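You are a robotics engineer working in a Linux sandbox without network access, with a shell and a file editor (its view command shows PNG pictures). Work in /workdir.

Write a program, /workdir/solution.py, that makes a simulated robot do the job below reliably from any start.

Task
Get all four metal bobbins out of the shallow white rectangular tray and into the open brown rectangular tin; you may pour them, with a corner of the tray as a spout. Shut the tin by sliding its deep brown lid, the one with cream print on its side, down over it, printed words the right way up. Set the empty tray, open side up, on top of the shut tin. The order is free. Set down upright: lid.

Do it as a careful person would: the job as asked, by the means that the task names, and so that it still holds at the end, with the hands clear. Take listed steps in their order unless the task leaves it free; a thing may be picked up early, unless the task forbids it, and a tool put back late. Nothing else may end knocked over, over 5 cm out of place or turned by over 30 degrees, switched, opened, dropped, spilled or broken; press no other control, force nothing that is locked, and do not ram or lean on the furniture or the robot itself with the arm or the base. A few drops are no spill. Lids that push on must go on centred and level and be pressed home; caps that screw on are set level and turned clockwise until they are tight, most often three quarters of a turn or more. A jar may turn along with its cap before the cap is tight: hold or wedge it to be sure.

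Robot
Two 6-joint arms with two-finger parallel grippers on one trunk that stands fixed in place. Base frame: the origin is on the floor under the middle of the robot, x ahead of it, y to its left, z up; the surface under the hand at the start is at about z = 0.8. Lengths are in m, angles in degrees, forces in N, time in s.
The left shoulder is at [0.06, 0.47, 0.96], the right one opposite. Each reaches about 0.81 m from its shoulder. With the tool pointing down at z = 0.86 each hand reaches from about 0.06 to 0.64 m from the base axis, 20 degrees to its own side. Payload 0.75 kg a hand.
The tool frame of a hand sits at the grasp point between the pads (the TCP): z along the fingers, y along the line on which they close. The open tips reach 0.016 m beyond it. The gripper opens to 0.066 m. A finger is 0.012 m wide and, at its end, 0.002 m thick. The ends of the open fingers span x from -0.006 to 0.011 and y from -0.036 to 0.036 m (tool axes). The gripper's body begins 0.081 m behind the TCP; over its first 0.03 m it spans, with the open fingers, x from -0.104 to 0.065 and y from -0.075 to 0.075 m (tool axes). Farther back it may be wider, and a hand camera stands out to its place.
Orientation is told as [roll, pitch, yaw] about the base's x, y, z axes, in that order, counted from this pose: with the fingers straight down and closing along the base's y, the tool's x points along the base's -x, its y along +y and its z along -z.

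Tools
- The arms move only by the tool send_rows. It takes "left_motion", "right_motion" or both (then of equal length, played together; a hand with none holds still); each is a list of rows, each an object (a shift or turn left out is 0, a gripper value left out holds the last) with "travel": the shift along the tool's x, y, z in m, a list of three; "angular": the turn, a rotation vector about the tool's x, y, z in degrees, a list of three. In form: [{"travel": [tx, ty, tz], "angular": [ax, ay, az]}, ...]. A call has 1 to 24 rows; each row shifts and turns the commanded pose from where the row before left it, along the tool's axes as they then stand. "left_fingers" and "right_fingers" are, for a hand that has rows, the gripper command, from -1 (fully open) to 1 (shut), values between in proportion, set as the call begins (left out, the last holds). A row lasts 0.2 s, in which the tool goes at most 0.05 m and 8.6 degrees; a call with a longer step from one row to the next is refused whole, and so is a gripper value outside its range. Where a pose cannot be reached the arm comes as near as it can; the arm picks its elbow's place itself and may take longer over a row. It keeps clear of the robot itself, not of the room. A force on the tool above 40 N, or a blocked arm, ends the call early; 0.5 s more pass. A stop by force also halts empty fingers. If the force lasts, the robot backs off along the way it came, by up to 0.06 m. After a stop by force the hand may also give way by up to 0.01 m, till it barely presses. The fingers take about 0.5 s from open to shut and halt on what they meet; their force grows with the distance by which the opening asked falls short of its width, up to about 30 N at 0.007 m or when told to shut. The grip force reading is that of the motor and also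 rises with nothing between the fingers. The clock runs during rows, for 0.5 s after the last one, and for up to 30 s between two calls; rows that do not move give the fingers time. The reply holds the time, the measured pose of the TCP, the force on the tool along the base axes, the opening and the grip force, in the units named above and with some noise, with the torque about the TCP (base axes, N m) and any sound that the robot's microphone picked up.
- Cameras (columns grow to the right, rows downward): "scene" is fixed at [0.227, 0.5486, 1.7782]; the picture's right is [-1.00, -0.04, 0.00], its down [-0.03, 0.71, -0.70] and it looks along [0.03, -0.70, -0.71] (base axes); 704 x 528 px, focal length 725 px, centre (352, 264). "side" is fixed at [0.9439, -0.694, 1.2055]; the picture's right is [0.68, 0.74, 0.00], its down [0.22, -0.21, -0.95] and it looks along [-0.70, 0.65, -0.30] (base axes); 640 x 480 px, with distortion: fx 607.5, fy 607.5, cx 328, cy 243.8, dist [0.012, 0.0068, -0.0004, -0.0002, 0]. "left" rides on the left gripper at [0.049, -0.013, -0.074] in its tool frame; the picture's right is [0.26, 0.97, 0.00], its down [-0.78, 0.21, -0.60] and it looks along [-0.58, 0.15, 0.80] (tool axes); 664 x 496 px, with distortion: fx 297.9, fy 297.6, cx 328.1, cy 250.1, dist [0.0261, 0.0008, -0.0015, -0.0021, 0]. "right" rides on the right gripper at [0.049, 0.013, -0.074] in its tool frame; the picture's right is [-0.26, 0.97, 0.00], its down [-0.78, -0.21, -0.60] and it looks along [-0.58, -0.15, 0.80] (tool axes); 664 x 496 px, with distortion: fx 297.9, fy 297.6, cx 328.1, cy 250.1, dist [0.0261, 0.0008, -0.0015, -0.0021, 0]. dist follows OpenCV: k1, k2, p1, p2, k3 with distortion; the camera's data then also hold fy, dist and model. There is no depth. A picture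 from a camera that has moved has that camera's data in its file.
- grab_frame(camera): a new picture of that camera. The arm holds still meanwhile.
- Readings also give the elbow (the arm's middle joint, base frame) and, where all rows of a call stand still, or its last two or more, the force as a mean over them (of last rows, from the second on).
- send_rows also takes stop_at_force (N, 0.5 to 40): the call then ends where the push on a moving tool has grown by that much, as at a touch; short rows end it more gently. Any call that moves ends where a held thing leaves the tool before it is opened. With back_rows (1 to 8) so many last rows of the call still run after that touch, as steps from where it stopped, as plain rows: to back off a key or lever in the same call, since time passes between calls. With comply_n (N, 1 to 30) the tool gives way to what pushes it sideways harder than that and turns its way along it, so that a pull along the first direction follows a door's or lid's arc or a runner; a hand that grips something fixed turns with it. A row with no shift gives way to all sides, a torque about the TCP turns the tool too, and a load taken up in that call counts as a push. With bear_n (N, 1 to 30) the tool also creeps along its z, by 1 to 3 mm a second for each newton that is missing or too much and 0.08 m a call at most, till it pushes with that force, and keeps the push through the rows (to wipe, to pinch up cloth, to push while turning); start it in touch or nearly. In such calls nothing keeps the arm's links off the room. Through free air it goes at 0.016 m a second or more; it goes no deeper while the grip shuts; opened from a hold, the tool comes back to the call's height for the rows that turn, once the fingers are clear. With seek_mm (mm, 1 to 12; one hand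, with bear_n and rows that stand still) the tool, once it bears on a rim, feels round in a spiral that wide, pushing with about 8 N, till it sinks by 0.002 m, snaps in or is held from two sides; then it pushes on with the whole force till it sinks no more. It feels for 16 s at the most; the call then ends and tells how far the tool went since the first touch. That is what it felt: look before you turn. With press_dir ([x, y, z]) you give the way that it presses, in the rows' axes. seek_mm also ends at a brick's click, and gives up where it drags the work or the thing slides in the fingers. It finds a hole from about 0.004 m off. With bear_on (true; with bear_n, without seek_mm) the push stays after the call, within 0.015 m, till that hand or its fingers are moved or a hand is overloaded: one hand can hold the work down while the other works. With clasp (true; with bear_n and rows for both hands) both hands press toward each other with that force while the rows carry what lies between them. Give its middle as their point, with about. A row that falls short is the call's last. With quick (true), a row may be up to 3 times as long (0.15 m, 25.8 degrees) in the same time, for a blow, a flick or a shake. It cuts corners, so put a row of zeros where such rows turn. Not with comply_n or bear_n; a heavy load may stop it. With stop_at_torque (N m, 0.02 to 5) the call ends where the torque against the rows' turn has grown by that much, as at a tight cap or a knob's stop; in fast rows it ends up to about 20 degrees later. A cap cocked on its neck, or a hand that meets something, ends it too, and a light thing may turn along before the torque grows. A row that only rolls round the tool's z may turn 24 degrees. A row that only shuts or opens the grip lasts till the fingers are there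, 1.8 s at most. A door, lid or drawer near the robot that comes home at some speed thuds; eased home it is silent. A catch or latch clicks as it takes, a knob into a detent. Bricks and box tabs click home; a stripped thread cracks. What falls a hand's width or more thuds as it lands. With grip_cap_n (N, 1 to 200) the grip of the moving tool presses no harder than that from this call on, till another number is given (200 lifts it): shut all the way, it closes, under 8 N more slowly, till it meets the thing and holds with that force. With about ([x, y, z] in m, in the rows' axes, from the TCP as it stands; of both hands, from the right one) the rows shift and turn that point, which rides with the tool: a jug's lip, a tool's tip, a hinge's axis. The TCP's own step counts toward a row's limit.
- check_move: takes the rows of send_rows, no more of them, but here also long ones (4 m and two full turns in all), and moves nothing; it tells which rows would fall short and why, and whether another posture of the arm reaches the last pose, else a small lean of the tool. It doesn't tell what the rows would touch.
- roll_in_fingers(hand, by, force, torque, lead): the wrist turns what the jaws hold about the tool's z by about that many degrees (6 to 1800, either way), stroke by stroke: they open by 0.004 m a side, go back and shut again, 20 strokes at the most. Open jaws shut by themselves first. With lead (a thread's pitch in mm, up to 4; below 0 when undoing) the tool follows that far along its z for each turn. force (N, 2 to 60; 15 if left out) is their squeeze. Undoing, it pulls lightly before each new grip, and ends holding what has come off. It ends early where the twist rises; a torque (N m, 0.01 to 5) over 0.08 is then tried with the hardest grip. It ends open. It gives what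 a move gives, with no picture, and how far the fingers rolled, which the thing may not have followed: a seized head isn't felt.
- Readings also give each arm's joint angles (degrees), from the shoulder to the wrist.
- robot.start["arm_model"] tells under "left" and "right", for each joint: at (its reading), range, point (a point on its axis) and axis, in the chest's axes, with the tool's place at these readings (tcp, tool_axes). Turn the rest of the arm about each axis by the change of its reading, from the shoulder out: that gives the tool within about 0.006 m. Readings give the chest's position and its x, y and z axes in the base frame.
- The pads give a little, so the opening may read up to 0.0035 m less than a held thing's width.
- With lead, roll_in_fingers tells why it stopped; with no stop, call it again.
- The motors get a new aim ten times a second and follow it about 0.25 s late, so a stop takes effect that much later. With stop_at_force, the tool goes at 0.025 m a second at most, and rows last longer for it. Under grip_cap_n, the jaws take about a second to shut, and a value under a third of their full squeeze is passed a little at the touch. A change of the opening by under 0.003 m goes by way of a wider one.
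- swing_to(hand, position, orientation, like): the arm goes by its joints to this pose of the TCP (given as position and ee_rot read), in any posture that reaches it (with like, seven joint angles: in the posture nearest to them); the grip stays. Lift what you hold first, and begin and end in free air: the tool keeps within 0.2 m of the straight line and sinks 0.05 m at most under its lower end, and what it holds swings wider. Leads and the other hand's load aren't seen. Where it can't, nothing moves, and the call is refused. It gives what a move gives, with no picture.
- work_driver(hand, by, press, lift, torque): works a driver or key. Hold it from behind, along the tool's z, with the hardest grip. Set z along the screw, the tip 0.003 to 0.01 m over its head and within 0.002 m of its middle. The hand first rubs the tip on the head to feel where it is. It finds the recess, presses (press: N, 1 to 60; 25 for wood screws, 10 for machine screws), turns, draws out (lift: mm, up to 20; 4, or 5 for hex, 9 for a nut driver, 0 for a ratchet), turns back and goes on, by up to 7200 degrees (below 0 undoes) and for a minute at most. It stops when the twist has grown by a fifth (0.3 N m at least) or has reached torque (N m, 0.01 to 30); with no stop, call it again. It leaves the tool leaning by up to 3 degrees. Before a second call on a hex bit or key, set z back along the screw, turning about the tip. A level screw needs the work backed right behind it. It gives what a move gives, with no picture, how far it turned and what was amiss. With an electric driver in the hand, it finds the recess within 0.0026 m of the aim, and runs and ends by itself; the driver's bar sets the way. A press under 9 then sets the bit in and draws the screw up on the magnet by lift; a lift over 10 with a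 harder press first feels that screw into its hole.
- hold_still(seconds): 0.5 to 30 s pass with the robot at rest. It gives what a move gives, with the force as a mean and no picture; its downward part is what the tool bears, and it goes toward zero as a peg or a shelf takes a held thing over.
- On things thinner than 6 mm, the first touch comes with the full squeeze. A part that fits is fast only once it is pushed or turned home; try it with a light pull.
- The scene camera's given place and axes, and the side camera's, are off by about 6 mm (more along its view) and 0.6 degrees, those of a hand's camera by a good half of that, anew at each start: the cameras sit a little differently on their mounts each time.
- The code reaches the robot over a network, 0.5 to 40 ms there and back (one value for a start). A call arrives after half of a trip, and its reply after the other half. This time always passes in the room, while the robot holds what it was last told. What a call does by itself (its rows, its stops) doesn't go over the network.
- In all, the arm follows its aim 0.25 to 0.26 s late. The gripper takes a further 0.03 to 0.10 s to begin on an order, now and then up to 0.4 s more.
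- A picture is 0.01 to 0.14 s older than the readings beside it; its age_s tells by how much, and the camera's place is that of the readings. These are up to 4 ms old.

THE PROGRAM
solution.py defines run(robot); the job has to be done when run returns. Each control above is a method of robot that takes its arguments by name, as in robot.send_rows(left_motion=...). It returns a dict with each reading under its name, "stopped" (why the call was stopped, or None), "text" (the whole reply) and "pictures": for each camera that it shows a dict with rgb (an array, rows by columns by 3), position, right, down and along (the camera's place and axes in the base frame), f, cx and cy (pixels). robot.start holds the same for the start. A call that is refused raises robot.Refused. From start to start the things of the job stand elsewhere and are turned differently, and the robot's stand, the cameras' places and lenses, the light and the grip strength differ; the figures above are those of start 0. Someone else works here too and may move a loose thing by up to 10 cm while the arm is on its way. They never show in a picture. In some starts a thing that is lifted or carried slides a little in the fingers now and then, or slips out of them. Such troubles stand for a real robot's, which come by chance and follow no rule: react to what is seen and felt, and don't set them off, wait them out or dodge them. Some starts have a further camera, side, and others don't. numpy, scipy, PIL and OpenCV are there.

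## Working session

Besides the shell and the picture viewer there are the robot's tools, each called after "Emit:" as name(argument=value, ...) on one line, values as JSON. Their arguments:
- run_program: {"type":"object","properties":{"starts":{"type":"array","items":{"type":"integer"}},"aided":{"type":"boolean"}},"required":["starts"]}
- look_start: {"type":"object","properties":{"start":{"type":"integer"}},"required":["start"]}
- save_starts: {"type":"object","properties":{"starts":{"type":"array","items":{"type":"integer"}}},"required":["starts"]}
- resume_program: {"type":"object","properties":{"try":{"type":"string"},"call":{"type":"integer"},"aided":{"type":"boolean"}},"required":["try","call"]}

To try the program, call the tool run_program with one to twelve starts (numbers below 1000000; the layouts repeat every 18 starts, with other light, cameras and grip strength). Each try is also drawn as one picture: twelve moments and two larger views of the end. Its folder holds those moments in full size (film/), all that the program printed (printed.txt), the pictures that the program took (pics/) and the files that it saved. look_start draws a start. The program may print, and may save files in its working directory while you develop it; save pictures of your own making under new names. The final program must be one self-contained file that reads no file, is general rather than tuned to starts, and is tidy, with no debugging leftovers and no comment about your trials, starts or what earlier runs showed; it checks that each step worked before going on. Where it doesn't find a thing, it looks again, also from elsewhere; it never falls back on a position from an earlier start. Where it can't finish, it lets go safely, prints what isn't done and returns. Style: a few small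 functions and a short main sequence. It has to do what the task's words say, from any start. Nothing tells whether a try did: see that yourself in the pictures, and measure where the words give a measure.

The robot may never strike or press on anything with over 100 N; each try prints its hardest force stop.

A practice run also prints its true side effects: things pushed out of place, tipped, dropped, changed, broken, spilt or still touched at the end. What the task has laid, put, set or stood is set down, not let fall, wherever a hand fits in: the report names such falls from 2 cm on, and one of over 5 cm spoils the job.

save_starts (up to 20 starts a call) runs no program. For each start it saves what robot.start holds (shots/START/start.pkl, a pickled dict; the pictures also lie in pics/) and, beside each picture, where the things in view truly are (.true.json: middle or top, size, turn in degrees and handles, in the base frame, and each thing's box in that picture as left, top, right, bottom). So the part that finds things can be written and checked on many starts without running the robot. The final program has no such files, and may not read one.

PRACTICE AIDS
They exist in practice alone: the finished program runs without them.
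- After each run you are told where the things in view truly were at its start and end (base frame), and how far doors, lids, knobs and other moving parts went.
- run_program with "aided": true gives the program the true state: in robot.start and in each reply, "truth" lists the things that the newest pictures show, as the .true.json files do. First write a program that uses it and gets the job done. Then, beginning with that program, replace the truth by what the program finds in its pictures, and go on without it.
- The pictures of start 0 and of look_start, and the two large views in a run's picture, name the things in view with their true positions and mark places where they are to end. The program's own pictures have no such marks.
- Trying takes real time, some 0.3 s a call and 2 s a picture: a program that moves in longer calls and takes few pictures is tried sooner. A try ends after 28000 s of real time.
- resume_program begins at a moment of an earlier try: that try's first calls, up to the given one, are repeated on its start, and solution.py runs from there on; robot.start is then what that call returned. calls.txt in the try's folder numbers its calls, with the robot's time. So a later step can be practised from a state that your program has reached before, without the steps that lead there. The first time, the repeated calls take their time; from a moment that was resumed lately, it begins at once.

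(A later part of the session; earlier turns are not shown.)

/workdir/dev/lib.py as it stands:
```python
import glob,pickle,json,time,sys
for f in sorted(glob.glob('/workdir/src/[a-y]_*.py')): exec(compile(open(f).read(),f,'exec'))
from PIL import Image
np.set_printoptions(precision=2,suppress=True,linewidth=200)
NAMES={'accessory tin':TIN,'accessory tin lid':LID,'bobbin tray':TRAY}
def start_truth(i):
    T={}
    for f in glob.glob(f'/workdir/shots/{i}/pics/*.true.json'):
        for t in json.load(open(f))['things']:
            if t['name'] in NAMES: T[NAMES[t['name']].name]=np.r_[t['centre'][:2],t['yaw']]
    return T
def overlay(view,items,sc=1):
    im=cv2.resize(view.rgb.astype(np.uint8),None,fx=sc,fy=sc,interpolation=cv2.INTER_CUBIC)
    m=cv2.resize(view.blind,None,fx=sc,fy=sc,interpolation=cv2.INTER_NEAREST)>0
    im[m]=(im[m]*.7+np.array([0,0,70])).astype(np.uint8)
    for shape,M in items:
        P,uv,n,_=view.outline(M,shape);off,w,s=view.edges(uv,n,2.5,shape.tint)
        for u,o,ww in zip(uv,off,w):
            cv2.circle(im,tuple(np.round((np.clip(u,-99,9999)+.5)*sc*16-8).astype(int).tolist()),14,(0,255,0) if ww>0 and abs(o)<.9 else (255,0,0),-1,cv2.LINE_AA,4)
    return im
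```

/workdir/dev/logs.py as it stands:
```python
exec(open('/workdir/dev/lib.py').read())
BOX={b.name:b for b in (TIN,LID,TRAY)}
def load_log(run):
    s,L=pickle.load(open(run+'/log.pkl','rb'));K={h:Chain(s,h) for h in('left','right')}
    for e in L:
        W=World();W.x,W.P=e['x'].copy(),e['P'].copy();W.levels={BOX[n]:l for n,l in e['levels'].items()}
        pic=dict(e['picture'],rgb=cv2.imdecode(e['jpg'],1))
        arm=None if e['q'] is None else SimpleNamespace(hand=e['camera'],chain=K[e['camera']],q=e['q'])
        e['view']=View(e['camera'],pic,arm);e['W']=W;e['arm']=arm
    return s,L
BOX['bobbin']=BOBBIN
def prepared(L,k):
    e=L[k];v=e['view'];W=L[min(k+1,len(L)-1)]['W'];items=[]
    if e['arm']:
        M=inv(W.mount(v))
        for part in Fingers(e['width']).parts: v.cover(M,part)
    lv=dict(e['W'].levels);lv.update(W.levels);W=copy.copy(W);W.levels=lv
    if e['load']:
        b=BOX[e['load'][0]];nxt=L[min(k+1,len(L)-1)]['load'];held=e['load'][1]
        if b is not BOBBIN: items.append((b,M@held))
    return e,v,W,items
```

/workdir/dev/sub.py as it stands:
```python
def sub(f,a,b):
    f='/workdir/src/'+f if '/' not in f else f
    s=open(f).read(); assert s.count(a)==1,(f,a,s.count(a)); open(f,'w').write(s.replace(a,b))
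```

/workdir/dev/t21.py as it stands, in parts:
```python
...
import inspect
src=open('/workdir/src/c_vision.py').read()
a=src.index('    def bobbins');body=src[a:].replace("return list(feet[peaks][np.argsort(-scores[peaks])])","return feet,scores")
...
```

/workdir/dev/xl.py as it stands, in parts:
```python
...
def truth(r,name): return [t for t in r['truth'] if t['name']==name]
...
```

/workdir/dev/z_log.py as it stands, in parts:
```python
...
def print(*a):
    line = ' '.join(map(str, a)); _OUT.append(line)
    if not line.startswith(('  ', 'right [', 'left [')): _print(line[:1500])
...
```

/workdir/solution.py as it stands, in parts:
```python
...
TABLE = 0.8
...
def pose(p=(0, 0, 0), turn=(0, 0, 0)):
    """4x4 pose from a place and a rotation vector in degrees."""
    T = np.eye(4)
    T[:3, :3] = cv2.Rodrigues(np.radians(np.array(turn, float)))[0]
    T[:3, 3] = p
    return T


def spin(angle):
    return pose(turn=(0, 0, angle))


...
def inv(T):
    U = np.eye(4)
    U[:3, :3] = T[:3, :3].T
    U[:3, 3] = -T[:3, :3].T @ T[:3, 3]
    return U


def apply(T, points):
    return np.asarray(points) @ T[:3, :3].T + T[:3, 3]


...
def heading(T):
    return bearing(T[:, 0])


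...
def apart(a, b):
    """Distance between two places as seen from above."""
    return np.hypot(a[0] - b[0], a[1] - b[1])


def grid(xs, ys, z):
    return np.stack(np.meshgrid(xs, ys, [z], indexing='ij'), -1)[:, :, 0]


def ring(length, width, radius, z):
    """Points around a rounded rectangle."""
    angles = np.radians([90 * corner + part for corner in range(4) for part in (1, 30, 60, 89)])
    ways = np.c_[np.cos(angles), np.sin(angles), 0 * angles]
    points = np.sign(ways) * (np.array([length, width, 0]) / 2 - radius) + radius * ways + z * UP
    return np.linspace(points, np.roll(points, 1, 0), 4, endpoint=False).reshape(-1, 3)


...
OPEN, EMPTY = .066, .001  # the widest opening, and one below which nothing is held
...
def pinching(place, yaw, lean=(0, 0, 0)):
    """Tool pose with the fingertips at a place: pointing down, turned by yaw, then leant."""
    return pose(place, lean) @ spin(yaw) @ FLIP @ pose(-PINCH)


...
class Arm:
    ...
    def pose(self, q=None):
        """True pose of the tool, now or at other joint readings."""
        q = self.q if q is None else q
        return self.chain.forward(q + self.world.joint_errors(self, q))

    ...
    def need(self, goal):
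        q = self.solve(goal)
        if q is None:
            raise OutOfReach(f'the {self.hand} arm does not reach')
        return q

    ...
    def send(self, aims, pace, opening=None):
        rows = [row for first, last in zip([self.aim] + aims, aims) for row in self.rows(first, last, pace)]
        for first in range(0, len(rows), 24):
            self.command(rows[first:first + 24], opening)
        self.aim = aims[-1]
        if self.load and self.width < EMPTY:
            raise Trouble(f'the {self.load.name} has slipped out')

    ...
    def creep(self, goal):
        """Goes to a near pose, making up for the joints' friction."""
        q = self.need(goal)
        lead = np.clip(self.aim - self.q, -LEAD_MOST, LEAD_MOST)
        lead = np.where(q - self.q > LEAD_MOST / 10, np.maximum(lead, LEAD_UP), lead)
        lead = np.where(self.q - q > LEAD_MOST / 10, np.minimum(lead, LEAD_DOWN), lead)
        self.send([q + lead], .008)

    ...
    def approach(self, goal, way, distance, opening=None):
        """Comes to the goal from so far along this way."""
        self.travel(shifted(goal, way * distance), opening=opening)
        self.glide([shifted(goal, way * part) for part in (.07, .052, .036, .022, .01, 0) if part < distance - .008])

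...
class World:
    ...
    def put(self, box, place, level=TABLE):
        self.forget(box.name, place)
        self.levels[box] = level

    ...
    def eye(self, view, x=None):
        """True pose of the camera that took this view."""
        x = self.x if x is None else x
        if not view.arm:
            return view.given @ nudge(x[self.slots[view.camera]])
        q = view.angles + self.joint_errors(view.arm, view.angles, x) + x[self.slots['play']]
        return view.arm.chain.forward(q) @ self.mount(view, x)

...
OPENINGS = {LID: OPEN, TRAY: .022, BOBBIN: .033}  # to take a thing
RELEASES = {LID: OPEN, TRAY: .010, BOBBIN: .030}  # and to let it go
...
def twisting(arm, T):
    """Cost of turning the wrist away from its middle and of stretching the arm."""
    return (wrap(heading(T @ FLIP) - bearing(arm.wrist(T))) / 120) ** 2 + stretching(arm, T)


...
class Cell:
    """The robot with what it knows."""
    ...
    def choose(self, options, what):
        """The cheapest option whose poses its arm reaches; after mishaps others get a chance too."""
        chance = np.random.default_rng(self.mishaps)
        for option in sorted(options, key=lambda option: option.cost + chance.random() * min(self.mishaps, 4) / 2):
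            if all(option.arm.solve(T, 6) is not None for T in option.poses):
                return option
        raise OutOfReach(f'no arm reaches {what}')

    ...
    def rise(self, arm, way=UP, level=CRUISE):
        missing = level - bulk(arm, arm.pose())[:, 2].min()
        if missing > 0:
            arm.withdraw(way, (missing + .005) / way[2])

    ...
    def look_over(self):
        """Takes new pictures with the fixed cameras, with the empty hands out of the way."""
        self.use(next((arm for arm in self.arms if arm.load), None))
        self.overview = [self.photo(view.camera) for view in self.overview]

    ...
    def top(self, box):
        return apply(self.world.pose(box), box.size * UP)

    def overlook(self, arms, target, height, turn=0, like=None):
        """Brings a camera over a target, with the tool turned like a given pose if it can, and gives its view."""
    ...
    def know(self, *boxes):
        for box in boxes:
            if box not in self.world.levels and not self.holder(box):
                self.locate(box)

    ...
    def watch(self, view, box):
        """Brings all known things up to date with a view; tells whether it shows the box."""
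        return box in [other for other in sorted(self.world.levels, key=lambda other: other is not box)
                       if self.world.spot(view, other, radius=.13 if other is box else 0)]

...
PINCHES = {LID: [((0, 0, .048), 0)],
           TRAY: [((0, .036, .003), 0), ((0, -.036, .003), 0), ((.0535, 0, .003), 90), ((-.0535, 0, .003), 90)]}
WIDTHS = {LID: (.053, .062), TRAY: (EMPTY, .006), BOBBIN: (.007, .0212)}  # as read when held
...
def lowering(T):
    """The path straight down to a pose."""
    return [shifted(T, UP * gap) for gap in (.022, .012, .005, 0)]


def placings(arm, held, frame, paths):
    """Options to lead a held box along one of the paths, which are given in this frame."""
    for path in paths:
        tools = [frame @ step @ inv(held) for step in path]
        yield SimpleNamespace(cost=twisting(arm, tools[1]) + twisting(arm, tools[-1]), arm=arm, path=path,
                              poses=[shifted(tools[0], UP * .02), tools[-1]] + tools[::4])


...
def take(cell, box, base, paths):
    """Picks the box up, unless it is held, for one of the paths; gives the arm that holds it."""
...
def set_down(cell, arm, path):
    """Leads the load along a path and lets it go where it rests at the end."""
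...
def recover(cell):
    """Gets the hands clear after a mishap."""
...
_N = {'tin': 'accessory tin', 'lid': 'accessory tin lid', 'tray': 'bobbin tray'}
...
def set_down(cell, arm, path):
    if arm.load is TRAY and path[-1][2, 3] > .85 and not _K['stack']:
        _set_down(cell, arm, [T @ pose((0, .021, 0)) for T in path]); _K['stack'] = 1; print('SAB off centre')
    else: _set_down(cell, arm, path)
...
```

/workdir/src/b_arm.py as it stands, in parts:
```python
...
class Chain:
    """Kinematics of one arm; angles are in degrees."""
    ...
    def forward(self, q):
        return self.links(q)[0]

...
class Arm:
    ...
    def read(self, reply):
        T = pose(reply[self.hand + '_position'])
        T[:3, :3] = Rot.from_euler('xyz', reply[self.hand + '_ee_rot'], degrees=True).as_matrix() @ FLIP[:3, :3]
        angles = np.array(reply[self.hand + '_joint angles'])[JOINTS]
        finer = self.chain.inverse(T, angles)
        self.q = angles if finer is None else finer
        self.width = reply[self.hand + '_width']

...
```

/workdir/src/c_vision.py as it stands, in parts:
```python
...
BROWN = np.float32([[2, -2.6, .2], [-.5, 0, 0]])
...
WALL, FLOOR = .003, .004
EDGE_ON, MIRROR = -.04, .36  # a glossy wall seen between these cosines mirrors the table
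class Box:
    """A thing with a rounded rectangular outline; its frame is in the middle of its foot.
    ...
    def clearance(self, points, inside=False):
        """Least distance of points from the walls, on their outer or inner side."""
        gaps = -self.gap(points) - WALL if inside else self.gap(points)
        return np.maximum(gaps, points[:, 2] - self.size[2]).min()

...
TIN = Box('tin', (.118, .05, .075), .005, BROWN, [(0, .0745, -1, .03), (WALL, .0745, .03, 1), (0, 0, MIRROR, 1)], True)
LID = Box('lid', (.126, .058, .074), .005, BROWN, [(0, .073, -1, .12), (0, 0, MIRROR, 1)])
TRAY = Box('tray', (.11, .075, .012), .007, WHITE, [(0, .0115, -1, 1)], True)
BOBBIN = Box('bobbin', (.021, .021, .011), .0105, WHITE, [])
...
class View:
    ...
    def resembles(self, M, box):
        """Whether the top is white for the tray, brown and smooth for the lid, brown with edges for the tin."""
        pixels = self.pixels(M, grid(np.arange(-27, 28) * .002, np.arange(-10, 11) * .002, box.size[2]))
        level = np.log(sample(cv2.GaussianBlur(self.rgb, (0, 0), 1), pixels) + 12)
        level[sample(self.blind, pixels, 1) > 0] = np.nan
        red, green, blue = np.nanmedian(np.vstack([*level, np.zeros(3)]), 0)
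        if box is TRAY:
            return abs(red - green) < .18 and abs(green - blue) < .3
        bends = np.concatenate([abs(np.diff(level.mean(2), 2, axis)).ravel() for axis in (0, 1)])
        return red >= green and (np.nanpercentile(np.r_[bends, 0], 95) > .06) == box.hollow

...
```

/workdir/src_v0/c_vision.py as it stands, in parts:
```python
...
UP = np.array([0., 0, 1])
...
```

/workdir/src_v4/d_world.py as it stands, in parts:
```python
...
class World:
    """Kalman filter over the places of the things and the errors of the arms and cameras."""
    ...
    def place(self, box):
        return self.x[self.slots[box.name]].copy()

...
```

View /workdir/runs/018_start171/film.png

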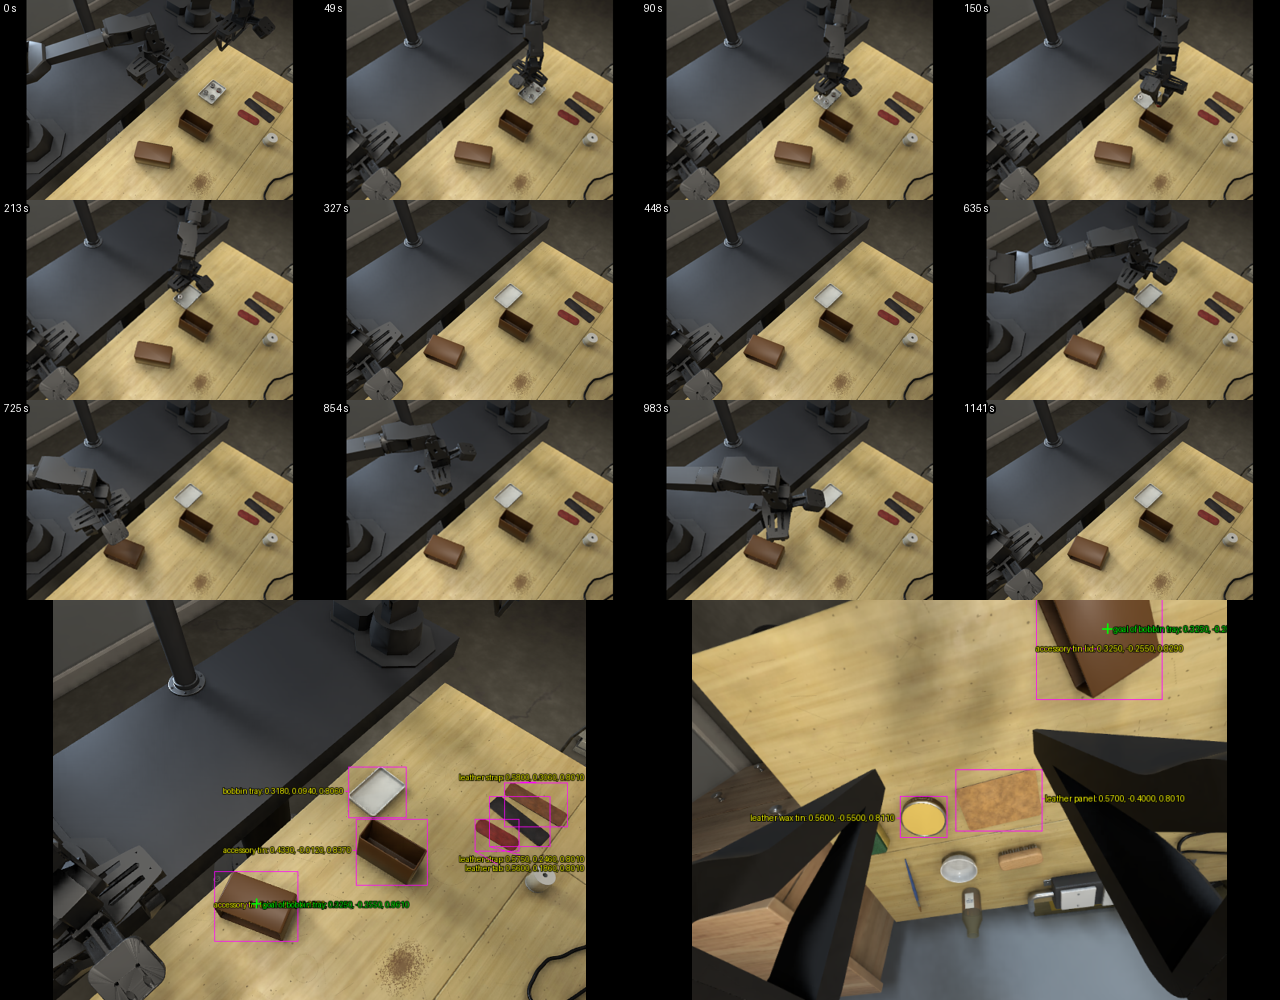

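```bash
cd /workdir; for r in runs/01[014678]_*; do f=$r/debug.txt; [ -f $f ] || f=$r/printed.txt; if grep -q "left the tool\|slipped out" $f; then echo == $r; grep -B4 "!! stopped.*left the tool\|has slipped out" $f | sed 's/:: time.*//' | cut -c1-150; fi; done; grep -h -A1 "DROP lid\|DROP tray" runs/015_*/debug.txt runs/015_*/printed.txt | grep -v "^--" | cut -c1-150 | head -80
```

```text
== runs/011_start110
      g183 z 0.863 err [ 0.7  1.2 -1.7] [ 0.2  0.5 -0.1] F -0.6 w 0.0657 
   grip 184 right 0 -> 0.0572 force 32.3
      g185 z 0.867 err [-1.5 -0.6 -2.7] [-0.3  0.5  0.4] F -5.6 w 0.058 rel [-222.4 -218.7    0. ] dyaw -23.0 tilt 0 0 base [0.298, 0.047, 0.837] est-
      g186 z 0.879 err [ -2.9  -2.  -10.4] [-0.7  1.1  0.3] F -9.0 w 0.0572 rel [-223.3 -218.5    4. ] dyaw -23.0 tilt 1 0 base [0.298, 0.047, 0.837] 
   !! stopped 187 stopped in row 4 (right hand): the held thing left the tool; the commanded pose is now the measured one 
== runs/014_start114
   grip 197 right 0 -> 0.002 force 33.7
      g198 z 0.826 err [-0.6 -1.  -1.9] [-0.6  0.3  0. ] F -4.8 w 0.002 rel [107.8 275.5 -32. ] dyaw 47.0 tilt 1 0 base [0.414, -0.226, 0.842] est-tru
      g199 z 0.838 err [ -2.   -4.1 -12.6] [-1.5  0.7 -0. ] F -7.3 w 0.002 rel [105.1 273.9 -31. ] dyaw 47.0 tilt 2 0 base [0.414, -0.226, 0.842] est-
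      g200 z 0.855 err [-1.2 -0.4  2.2] [-0.2  0.1  0.2] F -8.1 w 0.0019 rel [108.5 276.2  -2. ] dyaw 47.0 tilt 1 0 base [0.414, -0.226, 0.842] est-tr
the tray has slipped out
== runs/014_start129
   grip 224 left 0 -> 0.002 force 32.5
      g225 z 0.826 err [-2.2  1.8 -5.9] [ 0.5  0.7 -0.1] F -10.7 w 0.002 rel [-118.2 -146.9  -35. ] dyaw 32.0 tilt 0 0 base [0.439, 0.063, 0.842] est-
      g226 z 0.838 err [-0.   1.4 -0.1] [-0.1 -0.1 -0.1] F -10.7 w 0.002 rel [-119.3 -145.2  -18. ] dyaw 32.0 tilt 1 0 base [0.439, 0.063, 0.842] est-
      g227 z 0.855 err [ 0.4  0.2 -0.1] [-0.  -0.1 -0.1] F -11.3 w 0.002 rel [-118.9 -143.8   -1. ] dyaw 32.0 tilt 1 0 base [0.439, 0.063, 0.842] est-
   !! stopped 229 stopped in row 13 (left hand): the held thing left the tool; the commanded pose is now the measured one 
== runs/017_start171
      g301 z 0.840 err [-0.4  1.  -3.7] [ 0.4  0.2 -0.2] F -8.8 w 0.0017 rel [ 110.7 -106.6  -22. ] dyaw -69.0 tilt 0 0 base [0.428, -0.004, 0.842] es
      g303 z 0.852 err [ 0.  -0.1 -0.8] [0.1 0.  0.2] F -8.6 w 0.0017 rel [ 109.4 -108.4   -7. ] dyaw -69.0 tilt 1 0 base [0.428, -0.004, 0.842] est-t
      g304 z 0.864 err [-0.5  0.3  0.8] [ 0.   0.2 -0.1] F -8.9 w 0.0017 rel [ 110.2 -109.6    7. ] dyaw -69.0 tilt 0 0 base [0.428, -0.004, 0.842] es
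      g305 z 0.881 err [-0.3  0.3  0.3] [ 0.   0.2 -0. ] F -9.0 w 0.0017 rel [ 110.2 -109.6   23. ] dyaw -69.0 tilt 0 0 base [0.428, -0.004, 0.842] es
   !! stopped 307 stopped in row 3 (left hand): the held thing left the tool; the commanded pose is now the measured one 
== runs/018_start171
   grip 199 right 0 -> 0.0572 force 32.9
      g200 z 0.867 err [-2.4 -0.6 -3.5] [-0.1  0.5  0.1] F -10.4 w 0.0572 rel [ 92.8 234.4   3. ] dyaw 27.0 tilt 0 0 base [0.433, -0.012, 0.837] est-t
      g201 z 0.879 err [-1.6  0.5  0.4] [0.2 0.2 0.2] F -12.3 w 0.0572 rel [ 92.8 234.4  19. ] dyaw 27.0 tilt 0 0 base [0.433, -0.012, 0.837] est-true
      g202 z 0.896 err [-1.5  0.4 -1.9] [0.2 0.2 0.2] F -11.1 w 0.0572 rel [ 92.8 234.4  33. ] dyaw 27.0 tilt 0 0 base [0.433, -0.012, 0.837] est-true
   !! stopped 203 stopped in row 4 (right hand): the held thing left the tool; the commanded pose is now the measured one 
DROP tray from [0.427, -0.243, 0.969] part 1
   spot 137 right tray True share 0.97 at 0.432 -0.242 -109.4 moved 5.6 true err [-1.6  6.6] 0.6
DROP tray from [0.389, -0.221, 0.922] part 0.21
   spot 159 right lid True share 1.00 at 0.358 -0.456 71.9 moved 0.5 true err [0.2 4.5] 0.9
DROP lid from [0.443, -0.253, 0.937] part 1
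right [-0.   -0.19  0.36  2.03 -0.62 -0.22 -0.11  0.09] [-2.37 -0.89 -4.59  0.04  0.1   0.05]
DROP tray from [0.404, 0.055, 0.982] part 1
   spot 139 left tray True share 0.94 at 0.406 0.056 -80.9 moved 2.2 true err [ 0.1 -3. ] 0.1
DROP tray from [0.253, 0.013, 0.951] part 0.74
   spot 161 right tin True share 0.73 at 0.299 0.038 -78.9 moved 5.8 true err [ 1.2 -9.2] 1.1
DROP lid from [0.316, -0.13, 0.924] part 1
right [ 0.87  0.63 -0.6  -3.23  0.11  2.31  0.53 -0.05] [ 1.25  4.86  7.64 -0.31 -0.    0.05]
DROP tray from [0.316, -0.263, 0.976] part 1
   spot 136 right lid True share 0.95 at 0.348 -0.315 -8.9 moved 0.4 true err [-7.2 -2.7] -0.9
DROP lid from [0.304, -0.283, 0.927] part 1
right [ 0.2  -0.12  0.12 -2.4   1.98  1.98  0.1  -0.01] [ 0.64 -0.24  4.82  0.04  0.06  0.04]
DROP tray from [0.187, -0.083, 0.981] part 1
   spot 132 right tin True share 1.00 at 0.270 0.003 40.2 moved 0.2 true err [-3.6 -1.2] 0.2
DROP lid from [0.357, -0.09, 0.938] part 1
right [ 0.16 -0.56  0.37  0.96  0.01  4.04  0.52 -0.05] [ 1.62 -0.21 -2.02 -0.01 -0.01  0.26]
DROP tray from [0.427, -0.243, 0.969] part 1
  -> [([0.434, -0.249, 0.806], 0)]
DROP tray from [0.389, -0.221, 0.922] part 0.21
  -> [([0.433, -0.274, 0.812], 174)]
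DROP lid from [0.443, -0.253, 0.937] part 1
  -> [([0.507, -0.152, 0.83], 92)]
DROP tray from [0.404, 0.055, 0.982] part 1
  -> [([0.406, 0.059, 0.806], 0)]
DROP tray from [0.253, 0.013, 0.951] part 0.74
  -> [([0.193, 0.037, 0.061], 171)]
DROP lid from [0.316, -0.13, 0.924] part 1
  -> [([0.248, -0.249, 0.837], 180)]
DROP tray from [0.316, -0.263, 0.976] part 1
  -> [([0.33, -0.234, 0.808], 178)]
DROP lid from [0.304, -0.283, 0.927] part 1
  -> [([0.215, -0.347, 0.037], 180)]
DROP tray from [0.187, -0.083, 0.981] part 1
  -> [([0.197, -0.08, 0.83], 22)]
DROP lid from [0.357, -0.09, 0.938] part 1
  -> [([0.364, -0.051, 0.829], 90)]
```

```bash
cd /workdir; cat > dev/t23.py <<'E'
exec(open('/workdir/dev/logs.py').read())
import os
for run in sorted(glob.glob('/workdir/runs/01[46]_*')):
    s,L=pickle.load(open(run+'/log.pkl','rb'));K={h:Chain(s,h) for h in('left','right')};o=''
    for e in L:
        if e['load'] and e['load'][0]=='lid' and 'l' not in o or e['load'] and e['load'][0]=='bobbin' and 'b' not in o:
            T=K[e['camera']].forward(e['q'])@e['load'][1];W=World();W.x=e['x'];o+=f" {e['load'][0][0]} {T[:3,3].round(3).tolist()}"
    print(run[-8:],int(run[-3:])%18,o,'tin',W.place(TIN).round(2).tolist())
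E
python3 dev/t23.py | sort -k2 -n
```

```text
start126 0  b [0.327, -0.234, 0.952] l [0.448, -0.263, 0.937] tin [0.32, -0.23, 75.35]
start127 1  b [0.351, 0.003, 0.952] l [0.438, -0.101, 0.941] tin [0.36, -0.01, 58.3]
start129 3  b [0.431, 0.075, 0.952] l [0.522, -0.053, 0.928] tin [0.44, 0.06, 58.93]
start129 3  b [0.432, 0.073, 0.952] l [0.52, -0.052, 0.929] tin [0.44, 0.06, 58.83]
start147 3  b [0.433, 0.072, 0.951] l [0.522, -0.052, 0.927] tin [0.45, 0.06, 58.82]
start130 4  b [0.43, -0.048, 0.942] l [0.502, -0.15, 0.939] tin [0.43, -0.05, 29.85]
start148 4  b [0.43, -0.047, 0.944] l [0.501, -0.149, 0.941] tin [0.43, -0.05, 30.06]
start114 6  b [0.413, -0.216, 0.953] l [0.501, -0.304, 0.938] tin [0.41, -0.22, 42.77]
start132 6  b [0.411, -0.212, 0.951] l [0.502, -0.303, 0.935] tin [0.41, -0.22, 43.17]
start150 6  b [0.415, -0.215, 0.951] l [0.503, -0.302, 0.938] tin [0.41, -0.22, 43.06]
start133 7  b [0.412, 0.013, 0.953] l [0.528, -0.056, 0.942] tin [0.42, 0.0, 69.99]
start134 8  b [0.4, 0.037, 0.951] l [0.474, -0.07, 0.933] tin [0.4, 0.03, 88.98]
start152 8  b [0.399, 0.036, 0.956] l [0.472, -0.067, 0.932] tin [0.4, 0.03, 89.05]
start135 9  b [0.417, 0.014, 0.945] l [0.438, -0.14, 0.938] tin [0.43, -0.01, 9.1]
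start153 9  b [0.417, 0.012, 0.947] l [0.44, -0.141, 0.937] tin [0.44, -0.01, 8.95]
start155 11  b [0.278, -0.24, 0.954] l [0.392, -0.3, 0.934] tin [0.27, -0.24, 60.1]
start156 12  b [0.38, -0.068, 0.947] l [0.448, -0.003, 0.973] tin [0.38, -0.06, -46.82]
start139 13  b [0.465, -0.188, 0.947] l [0.557, -0.273, 0.935] tin [0.47, -0.19, 83.89]
start157 13  b [0.465, -0.186, 0.948] l [0.558, -0.272, 0.935] tin [0.47, -0.19, 84.19]
start140 14  b [0.277, -0.003, 0.952] l [0.366, -0.089, 0.937] tin [0.27, 0.0, 41.26]
start159 15  b [0.437, -0.23, 0.949] l [0.349, -0.33, 0.936] tin [0.44, -0.22, -44.37]
start160 16  b [0.331, -0.053, 0.949] l [0.376, -0.162, 0.936] tin [0.33, -0.05, 14.16]
start125 17  b [0.312, -0.117, 0.947] l [0.436, -0.114, 0.933] tin [0.3, -0.11, -89.35]
start161 17  b [0.312, -0.117, 0.947] l [0.437, -0.11, 0.938] tin [0.3, -0.12, -89.42]
```

```bash
cd /workdir; cat > /tmp/e.py <<'E'
exec(open('/workdir/dev/sub.py').read())
sub('c_vision.py',"TRAY = Box(","""LYING = Box('lid', (.126, .074, .058), .002, BROWN, [(0, .0575, -1, .12), (0, 0, MIRROR, 1)], None)
UPTURNED = Box('lid', LID.size, .005, BROWN, [(0, .0735, -1, .03), (WALL, .0735, .03, 1), (0, 0, MIRROR, 1)], True)
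TRAY = Box(""")
sub('c_vision.py',"return red >= green and (np.nanpercentile(np.r_[bends, 0], 95) > .06) == box.hollow","return red >= green and box.hollow in (None, np.nanpercentile(np.r_[bends, 0], 95) > .06)")
E
python3 /tmp/e.py
cat > dev/sab4.py <<'E'


for _d in (OPENINGS, RELEASES, PINCHES, WIDTHS): _d[UPTURNED] = _d[LID]
def _lid(cell, look=True):
    if look: cell.look_over()
    return _ST['spy'].truth[_N['lid']]
def _form(t): return LID if t['tilt'] < 20 else UPTURNED if t['tilt'] > 160 else LYING if t['centre'][2] < .84 else None
def _lay(cell, box, angle):
    world = cell.world
    places = [place for place in grid(np.arange(.35, .42, .03), np.arange(-.3, .16, .03), TABLE).reshape(-1, 3)
              if cell.clearance(place + ring(.2, .2, .1, 0), box) > .03]
    place = min(places, key=lambda place: apart(place, world.place(box)))
    tilt = pose(turn=(-angle, 0, 0)) @ pose((0, -.029, 0))
    paths = [lowering(pose(place, (0, 0, yaw)) @ tilt) for yaw in range(0, 360, 30)]
    arm = take(cell, box, box, inv(world.pose(box)) @ np.array(paths))
    plan = cell.choose(placings(arm, arm.held, np.eye(4), paths), 'a free place')
    set_down(cell, arm, plan.path)
    return plan.path[-1][:3, 2] * (1 if box is UPTURNED else -1)
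def _see(cell, form, t):
    w = cell.world
    for f in (LID, LYING, UPTURNED): w.levels.pop(f, None)
    w.put(form, np.r_[t['centre'][:2], t['yaw']])
    for h, turn in ((.2, -80), (.2, 80), (.14, 0)):
        with contextlib.suppress(OutOfReach):
            v = cell.overlook(cell.arms, cell.top(form), h, turn); cell.watch(v, form)
def _pivot(cell, mouth, inset, press, mode, opening):
    w = cell.world; options = []
    P = w.pose(LYING); P = P if P[:3, 1] @ mouth > 0 else P @ spin(180)
    edge = P @ pose((0, .037, 0))
    for arm, flip, lean in itertools.product(cell.arms, (90, -90), (0, 10, 20)):
        tips = [apply(edge @ pose(turn=(-a, 0, 0)), (0, -inset, .058)) - press * UP for a in range(0, 71, 7)]
        tips += [apply(edge, (0, .07, .032)), apply(edge, (0, .09, .04))]
        path = [pinching(p, heading(edge) + flip, apply(spin(heading(edge)), (lean, 0, 0))) for p in tips]
        options.append(SimpleNamespace(cost=lean / 5 + twisting(arm, path[0]) + twisting(arm, path[-1]), arm=arm, poses=path))
    plan = cell.choose(options, 'pivot'); arm = plan.arm
    cell.watch(cell.overlook([arm], cell.top(LYING), .125, like=plan.poses[0]), LYING)
    arm.approach(plan.poses[0], UP, .05, opening)
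    lead = arm.aim - arm.need(plan.poses[0]); o = []
    if mode == 'send': arm.send([arm.need(T) + lead for T in plan.poses], .008)
    for T in plan.poses[1:] if mode != 'send' else ():
        arm.creep(T) if mode == 'creep' else arm.send([arm.need(T) + lead], .008)
        o.append((_lid(cell, 0)['tilt'], round((arm.pose()[2, 3] - T[2, 3]) * 1000), round(_ST['spy'].last[arm.hand + '_ft_force'][2])))
    print('arc', *o)
    cell.rise(arm)
def _sab(robot):
    cell = Cell(robot); cell.know(LID, TIN, TRAY); rng = np.random.default_rng(int(abs(robot.start['left_position'][0]) * 1e4)); mouth = UP; n = 0
    for k in range(9):
        try:
            t = _lid(cell); form = _form(t); print('STATE', t['centre'], t['yaw'], t['tilt'])
            if form is None or t['centre'][2] < .7: break
            _see(cell, form, t)
            if form is LYING:
                par = [(.009, .002, 'creep', OPEN), (.009, .005, 'step', OPEN), (.009, .005, 'send', OPEN), (.006, .003, 'step', .03)][n % 4]; n += 1; print('PIVOT', par)
                _pivot(cell, mouth, *par)
            else: mouth = _lay(cell, form, 55)
        except Trouble as e: print(e); recover(cell)
_run = _sab
E
sed -i "s/BOX={b.name:b for b in (TIN,LID,TRAY)}/BOX={b.name:b for b in (TIN,LID,TRAY)}/" dev/logs.py
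sh dev/build.sh; cat dev/sab4.py >> solution.py; python3 -m py_compile solution.py
```

```text
1315 solution.py
```

Emit:
run_program(starts=[171,174], aided=true)

```text
start 171: the program ran to its end; ended at 420 s after 302 calls; force stops 0; side effects: none; picture: runs/019_start171/film.png
truly, at the start (base frame, m): full bobbin middle [0.363, 0.206, 0.809], turned -90.0 degrees; accessory tin middle [0.433, -0.012, 0.837], turned -171.0 degrees; empty bobbin middle [0.363, 0.156, 0.809], turned -90.0 degrees; empty bobbin middle [0.397, 0.156, 0.809], turned -90.0 degrees; full bobbin middle [0.397, 0.206, 0.809], turned -90.0 degrees; accessory tin lid middle [0.398, -0.2, 0.837], turned -147.0 degrees; bobbin tray middle [0.38, 0.181, 0.806], turned -90.0 degrees; leather tab middle [0.56, 0.186, 0.801], turned -83.0 degrees; leather strap middle [0.575, 0.246, 0.801], turned -95.0 degrees; leather strap middle [0.58, 0.306, 0.801], turned -86.0 degrees; heavy thread spool middle [0.67, 0.146, 0.822], turned -90.0 degrees
truly, at the end (base frame, m): full bobbin middle [0.363, 0.206, 0.809], turned -90.0 degrees; accessory tin middle [0.433, -0.012, 0.837], turned -171.0 degrees; empty bobbin middle [0.363, 0.156, 0.809], turned -90.0 degrees; empty bobbin middle [0.397, 0.156, 0.809], turned -90.0 degrees; full bobbin middle [0.397, 0.206, 0.809], turned -90.0 degrees; accessory tin lid middle [0.397, -0.338, 0.829], turned -177.0 degrees; bobbin tray middle [0.38, 0.181, 0.806], turned -90.0 degrees; leather panel middle [0.57, -0.4, 0.801], turned -87.0 degrees; leather wax tin middle [0.56, -0.55, 0.811], turned -90.0 degrees; nail brush middle [0.72, -0.38, 0.817], turned -85.0 degrees; dip dish middle [0.72, -0.52, 0.815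], turned -90.0 degrees; leather strap middle [0.58, 0.306, 0.801], turned -86.0 degrees; leather strap middle [0.575, 0.246, 0.801], turned -95.0 degrees
STATE [0.398, -0.2, 0.837] -147.0 0
STATE [0.404, -0.26, 0.829] 177.0 90
PIVOT (0.009, 0.002, 'creep', 0.066)
arc (88, 3, 8) (78, 5, 12) (68, 6, 16) (60, 6, 19) (22, -14, 3) (0, -3, -6) (0, 6, 1) (0, 0, 1) (0, -1, 1) (0, 1, 2) (0, 0, 0) (0, 0, 0)
STATE [0.404, -0.242, 0.837] 177.0 0
STATE [0.402, -0.288, 0.829] -179.0 90
PIVOT (0.009, 0.005, 'step', 0.066)
arc (90, 6, 16) (82, 8, 14) (72, 10, 15) (63, 10, 16) (54, 10, 17) (31, -3, 4) (19, -4, 2) (0, -4, 3) (0, -4, 2) (0, -3, 3) (0, -4, 1) (0, -4, 0)
STATE [0.401, -0.259, 0.837] -179.0 0
STATE [0.401, -0.319, 0.829] 180.0 90
PIVOT (0.009, 0.005, 'send', 0.066)
arc
STATE [0.399, -0.329, 0.829] 180.0 90
PIVOT (0.006, 0.003, 'step', 0.03)
arc (87, 5, 11) (80, 6, 12) (71, 7, 12) (64, 7, 14) (45, 2, 3) (82, -2, 2) (90, -3, 2) (90, -2, 2) (90, -1, 3) (90, -2, 3) (90, -2, 0) (90, -2, 0)
STATE [0.399, -0.345, 0.829] 179.0 90
PIVOT (0.009, 0.002, 'creep', 0.066)
arc (89, 3, 17) (77, 5, 19) (65, 5, 21) (59, 6, 25) (0, -20, 1) (0, -7, -8) (0, 2, -7) (0, 2, 3) (0, -1, 3) (0, 0, 2) (0, 1, 0) (0, 0, 0)
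STATE [0.396, -0.331, 0.837] 178.0 0
real 682 cpu 64 calls 302

start 174: the program ran to its end; ended at 396 s after 276 calls; force stops 0; side effects: none; picture: runs/019_start174/film.png
truly, at the start (base frame, m): full bobbin middle [0.263, 0.085, 0.809], turned -90.0 degrees; accessory tin middle [0.379, -0.069, 0.837], turned 133.0 degrees; empty bobbin middle [0.263, 0.035, 0.809], turned -90.0 degrees; empty bobbin middle [0.297, 0.035, 0.809], turned -90.0 degrees; full bobbin middle [0.297, 0.085, 0.809], turned -90.0 degrees; accessory tin lid middle [0.333, -0.317, 0.837], turned 69.0 degrees; bobbin tray middle [0.28, 0.06, 0.806], turned -90.0 degrees; leather tab middle [0.46, 0.065, 0.801], turned -83.0 degrees; leather strap middle [0.475, 0.125, 0.801], turned -95.0 degrees; leather strap middle [0.48, 0.185, 0.801], turned -86.0 degrees; heavy thread spool middle [0.57, 0.025, 0.822], turned -90.0 degrees
truly, at the end (base frame, m): full bobbin middle [0.263, 0.085, 0.809], turned -90.0 degrees; accessory tin middle [0.379, -0.069, 0.837], turned 133.0 degrees; empty bobbin middle [0.263, 0.035, 0.809], turned -90.0 degrees; empty bobbin middle [0.297, 0.035, 0.809], turned -90.0 degrees; full bobbin middle [0.297, 0.085, 0.809], turned -90.0 degrees; accessory tin lid middle [0.312, -0.246, 0.829], turned 57.0 degrees; bobbin tray middle [0.28, 0.06, 0.806], turned -90.0 degrees; leather panel middle [0.57, -0.4, 0.801], turned -87.0 degrees; leather tab middle [0.46, 0.065, 0.801], turned -83.0 degrees; leather wax tin middle [0.56, -0.55, 0.811], turned -90.0 degrees; heavy thread spool middle [0.57, 0.025, 0.822], turned -90.0 degrees; nail brush middle [0.72, -0.38, 0.817], turned -85.0 degrees; leather strap middle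 [0.48, 0.185, 0.801], turned -86.0 degrees; leather strap middle [0.475, 0.125, 0.801], turned -95.0 degrees
STATE [0.333, -0.317, 0.837] 69.0 0
STATE [0.308, -0.278, 0.829] 57.0 90
PIVOT (0.009, 0.002, 'creep', 0.066)
arc (88, 2, 12) (80, 4, 11) (69, 5, 16) (62, 5, 20) (17, -12, 3) (8, -1, -7) (0, 4, 1) (0, 0, 0) (0, 0, 2) (0, 1, 3) (0, -2, 0) (0, 0, 0)
STATE [0.372, -0.24, 0.837] 47.0 0
STATE [0.349, -0.255, 0.829] 60.0 90
PIVOT (0.009, 0.005, 'step', 0.066)
arc (90, 6, 21) (82, 8, 21) (70, 10, 22) (59, 10, 19) (34, -1, 5) (90, -5, 3) (90, -5, 2) (90, -5, 2) (90, -6, 2) (90, -5, 2) (90, -6, 1) (90, -7, 0)
STATE [0.337, -0.248, 0.829] 59.0 90
PIVOT (0.009, 0.005, 'send', 0.066)
the right hand met something
STATE [0.337, -0.248, 0.829] 59.0 90
PIVOT (0.006, 0.003, 'step', 0.03)
arc (89, 5, 20) (81, 7, 19) (70, 9, 19) (61, 9, 18) (45, -1, 4) (78, -4, 2) (90, -5, 2) (90, -5, 2) (90, -4, 2) (90, -5, 3) (90, -5, 0) (90, -6, 0)
STATE [0.327, -0.237, 0.829] 54.0 90
PIVOT (0.009, 0.002, 'creep', 0.066)
arc (90, 4, 30) (67, 7, 23) (64, 7, 30) (54, 6, 34) (0, -18, 3) (0, -2, -10) (0, 3, 4) (0, -1, 3) (0, -1, 2) (0, 0, 2) (0, -1, 1) (0, 0, 0)
STATE [0.335, -0.245, 0.837] 53.0 0
STATE [0.312, -0.246, 0.829] 57.0 90
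PIVOT (0.009, 0.005, 'step', 0.066)
the right hand met something
real 642 cpu 60 calls 276
```

```bash
cd /workdir; grep "spot.* lid \|STATE" runs/019_start174/debug.txt | cut -c1-120 | sed -n 1,45p; cat > dev/t24.py <<'E'
exec(open('/workdir/dev/logs.py').read())
ims=[]
for run in sys.argv[2:]:
    s,L=load_log(run);n=0
    for k,e in enumerate(L):
        t=[t for t in e['things'] or [] if t['name'].endswith('tin lid')]
        if e['arm'] and not e['load'] and t and t[0]['tilt']>20 and n<6:
            n+=1;im=e['view'].rgb.clip(0,255).astype(np.uint8).copy();cv2.putText(im,str(e['n']),(5,20),0,.7,(255,255,0),2);ims.append(cv2.resize(im[:372,84:580],(440,330)))
while len(ims)%3: ims.append(ims[0]*0)
Image.fromarray(np.vstack([np.hstack(ims[i:i+3]) for i in range(0,len(ims),3)])).save(sys.argv[1])
E
python3 dev/t24.py pics/o1.png runs/019_start171 runs/019_start174
```

```text
   spot 3 right lid True share 0.99 at 0.334 -0.318 67.3 moved 461.3 true err [ 0.7 -1.5] -1.7
STATE [0.333, -0.317, 0.837] 69.0 0
   spot 12 right lid True share 1.00 at 0.332 -0.319 67.4 moved 2.6 true err [-1.  -2.4] -1.6
   spot 14 right lid True share 1.00 at 0.333 -0.319 67.4 moved 1.4 true err [ 0.1 -1.6] -1.6
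   spot 16 right lid True share 1.00 at 0.332 -0.315 68.9 moved 1.2 true err [-0.6  2.4] -0.1
   spot 18 right lid True share 1.00 at 0.332 -0.315 68.8 moved 0.3 true err [-0.9  2.2] -0.2
   spot 20 right lid True share 1.00 at 0.332 -0.315 68.9 moved 0.4 true err [-0.5  2.5] -0.1
   spot 22 right lid True share 0.97 at 0.332 -0.315 68.8 moved 0.1 true err [-1.3  2.1] -0.2
STATE [0.308, -0.278, 0.829] 57.0 90
   spot 48 right lid True share 0.81 at 0.304 -0.276 57.4 moved 4.0 true err [-3.6  1.8] 0.4
   spot 50 right lid True share 0.97 at 0.306 -0.274 57.4 moved 2.2 true err [-2.2  3.5] 0.4
   spot 52 right lid True share 1.00 at 0.307 -0.275 57.2 moved 2.6 true err [-0.5  3.1] 0.2
   spot 54 right lid True share 1.00 at 0.307 -0.275 57.2 moved 0.5 true err [-0.8  2.7] 0.2
STATE [0.372, -0.24, 0.837] 47.0 0
   spot 80 right lid True share 1.00 at 0.370 -0.238 46.7 moved 2.6 true err [-2.1  1.6] -0.3
   spot 82 right lid True share 1.00 at 0.370 -0.238 46.7 moved 0.4 true err [-2.3  1.9] -0.3
   spot 84 right lid True share 0.98 at 0.370 -0.238 46.8 moved 0.1 true err [-1.8  2.1] -0.2
   spot 86 right lid True share 0.96 at 0.371 -0.238 46.8 moved 0.5 true err [-1.4  2.4] -0.2
STATE [0.349, -0.255, 0.829] 60.0 90
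   spot 112 right lid True share 1.00 at 0.347 -0.252 59.9 moved 3.0 true err [-1.5  2.6] -0.1
   spot 114 right lid True share 0.99 at 0.348 -0.252 60.0 moved 0.6 true err [-1.4  3.2] -0.0
   spot 116 right lid True share 0.99 at 0.348 -0.253 60.0 moved 0.2 true err [-1.1  2.2] -0.0
   spot 118 right lid True share 0.99 at 0.347 -0.253 60.0 moved 0.6 true err [-1.5  1.7] -0.0
STATE [0.337, -0.248, 0.829] 59.0 90
   spot 144 right lid True share 1.00 at 0.336 -0.246 58.8 moved 2.6 true err [-1.4  2.2] -0.2
   spot 146 right lid True share 1.00 at 0.335 -0.245 58.8 moved 0.6 true err [-1.7  2.7] -0.2
   spot 148 right lid True share 0.99 at 0.335 -0.246 58.8 moved 0.3 true err [-1.8  1.6] -0.2
   spot 150 right lid True share 0.99 at 0.335 -0.247 58.8 moved 0.4 true err [-2.1  1.3] -0.2
STATE [0.337, -0.248, 0.829] 59.0 90
   spot 164 right lid True share 1.00 at 0.335 -0.246 58.7 moved 2.3 true err [-1.7  1.5] -0.3
   spot 166 right lid True share 0.99 at 0.335 -0.246 58.8 moved 0.7 true err [-2.1  2. ] -0.2
   spot 168 right lid True share 1.00 at 0.335 -0.247 58.8 moved 0.2 true err [-2.   1.1] -0.2
   spot 170 right lid True share 1.00 at 0.335 -0.247 58.7 moved 0.3 true err [-2.2  0.9] -0.3
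STATE [0.327, -0.237, 0.829] 54.0 90
   spot 196 right lid True share 1.00 at 0.324 -0.236 53.7 moved 3.6 true err [-3.4  1.3] -0.3
   spot 198 right lid True share 1.00 at 0.324 -0.235 53.7 moved 0.5 true err [-3.2  1.8] -0.3
   spot 200 right lid True share 0.94 at 0.323 -0.236 53.7 moved 0.2 true err [-4.   0.5] -0.3
   spot 202 right lid True share 0.99 at 0.323 -0.237 53.7 moved 0.2 true err [-4.1  0.3] -0.3
STATE [0.335, -0.245, 0.837] 53.0 0
   spot 229 right lid True share 1.00 at 0.331 -0.245 52.8 moved 3.7 true err [-3.7  0.3] -0.2
   spot 231 right lid True share 1.00 at 0.331 -0.245 52.8 moved 0.1 true err [-3.7  0.2] -0.2
   spot 233 right lid True share 0.98 at 0.332 -0.245 52.8 moved 0.2 true err [-3.3  0.3] -0.2
   spot 235 right lid True share 0.99 at 0.332 -0.245 52.8 moved 0.1 true err [-3.1  0.3] -0.2
STATE [0.312, -0.246, 0.829] 57.0 90
   spot 261 right lid True share 1.00 at 0.309 -0.246 57.5 moved 2.8 true err [-2.7  0.5] 0.5
```

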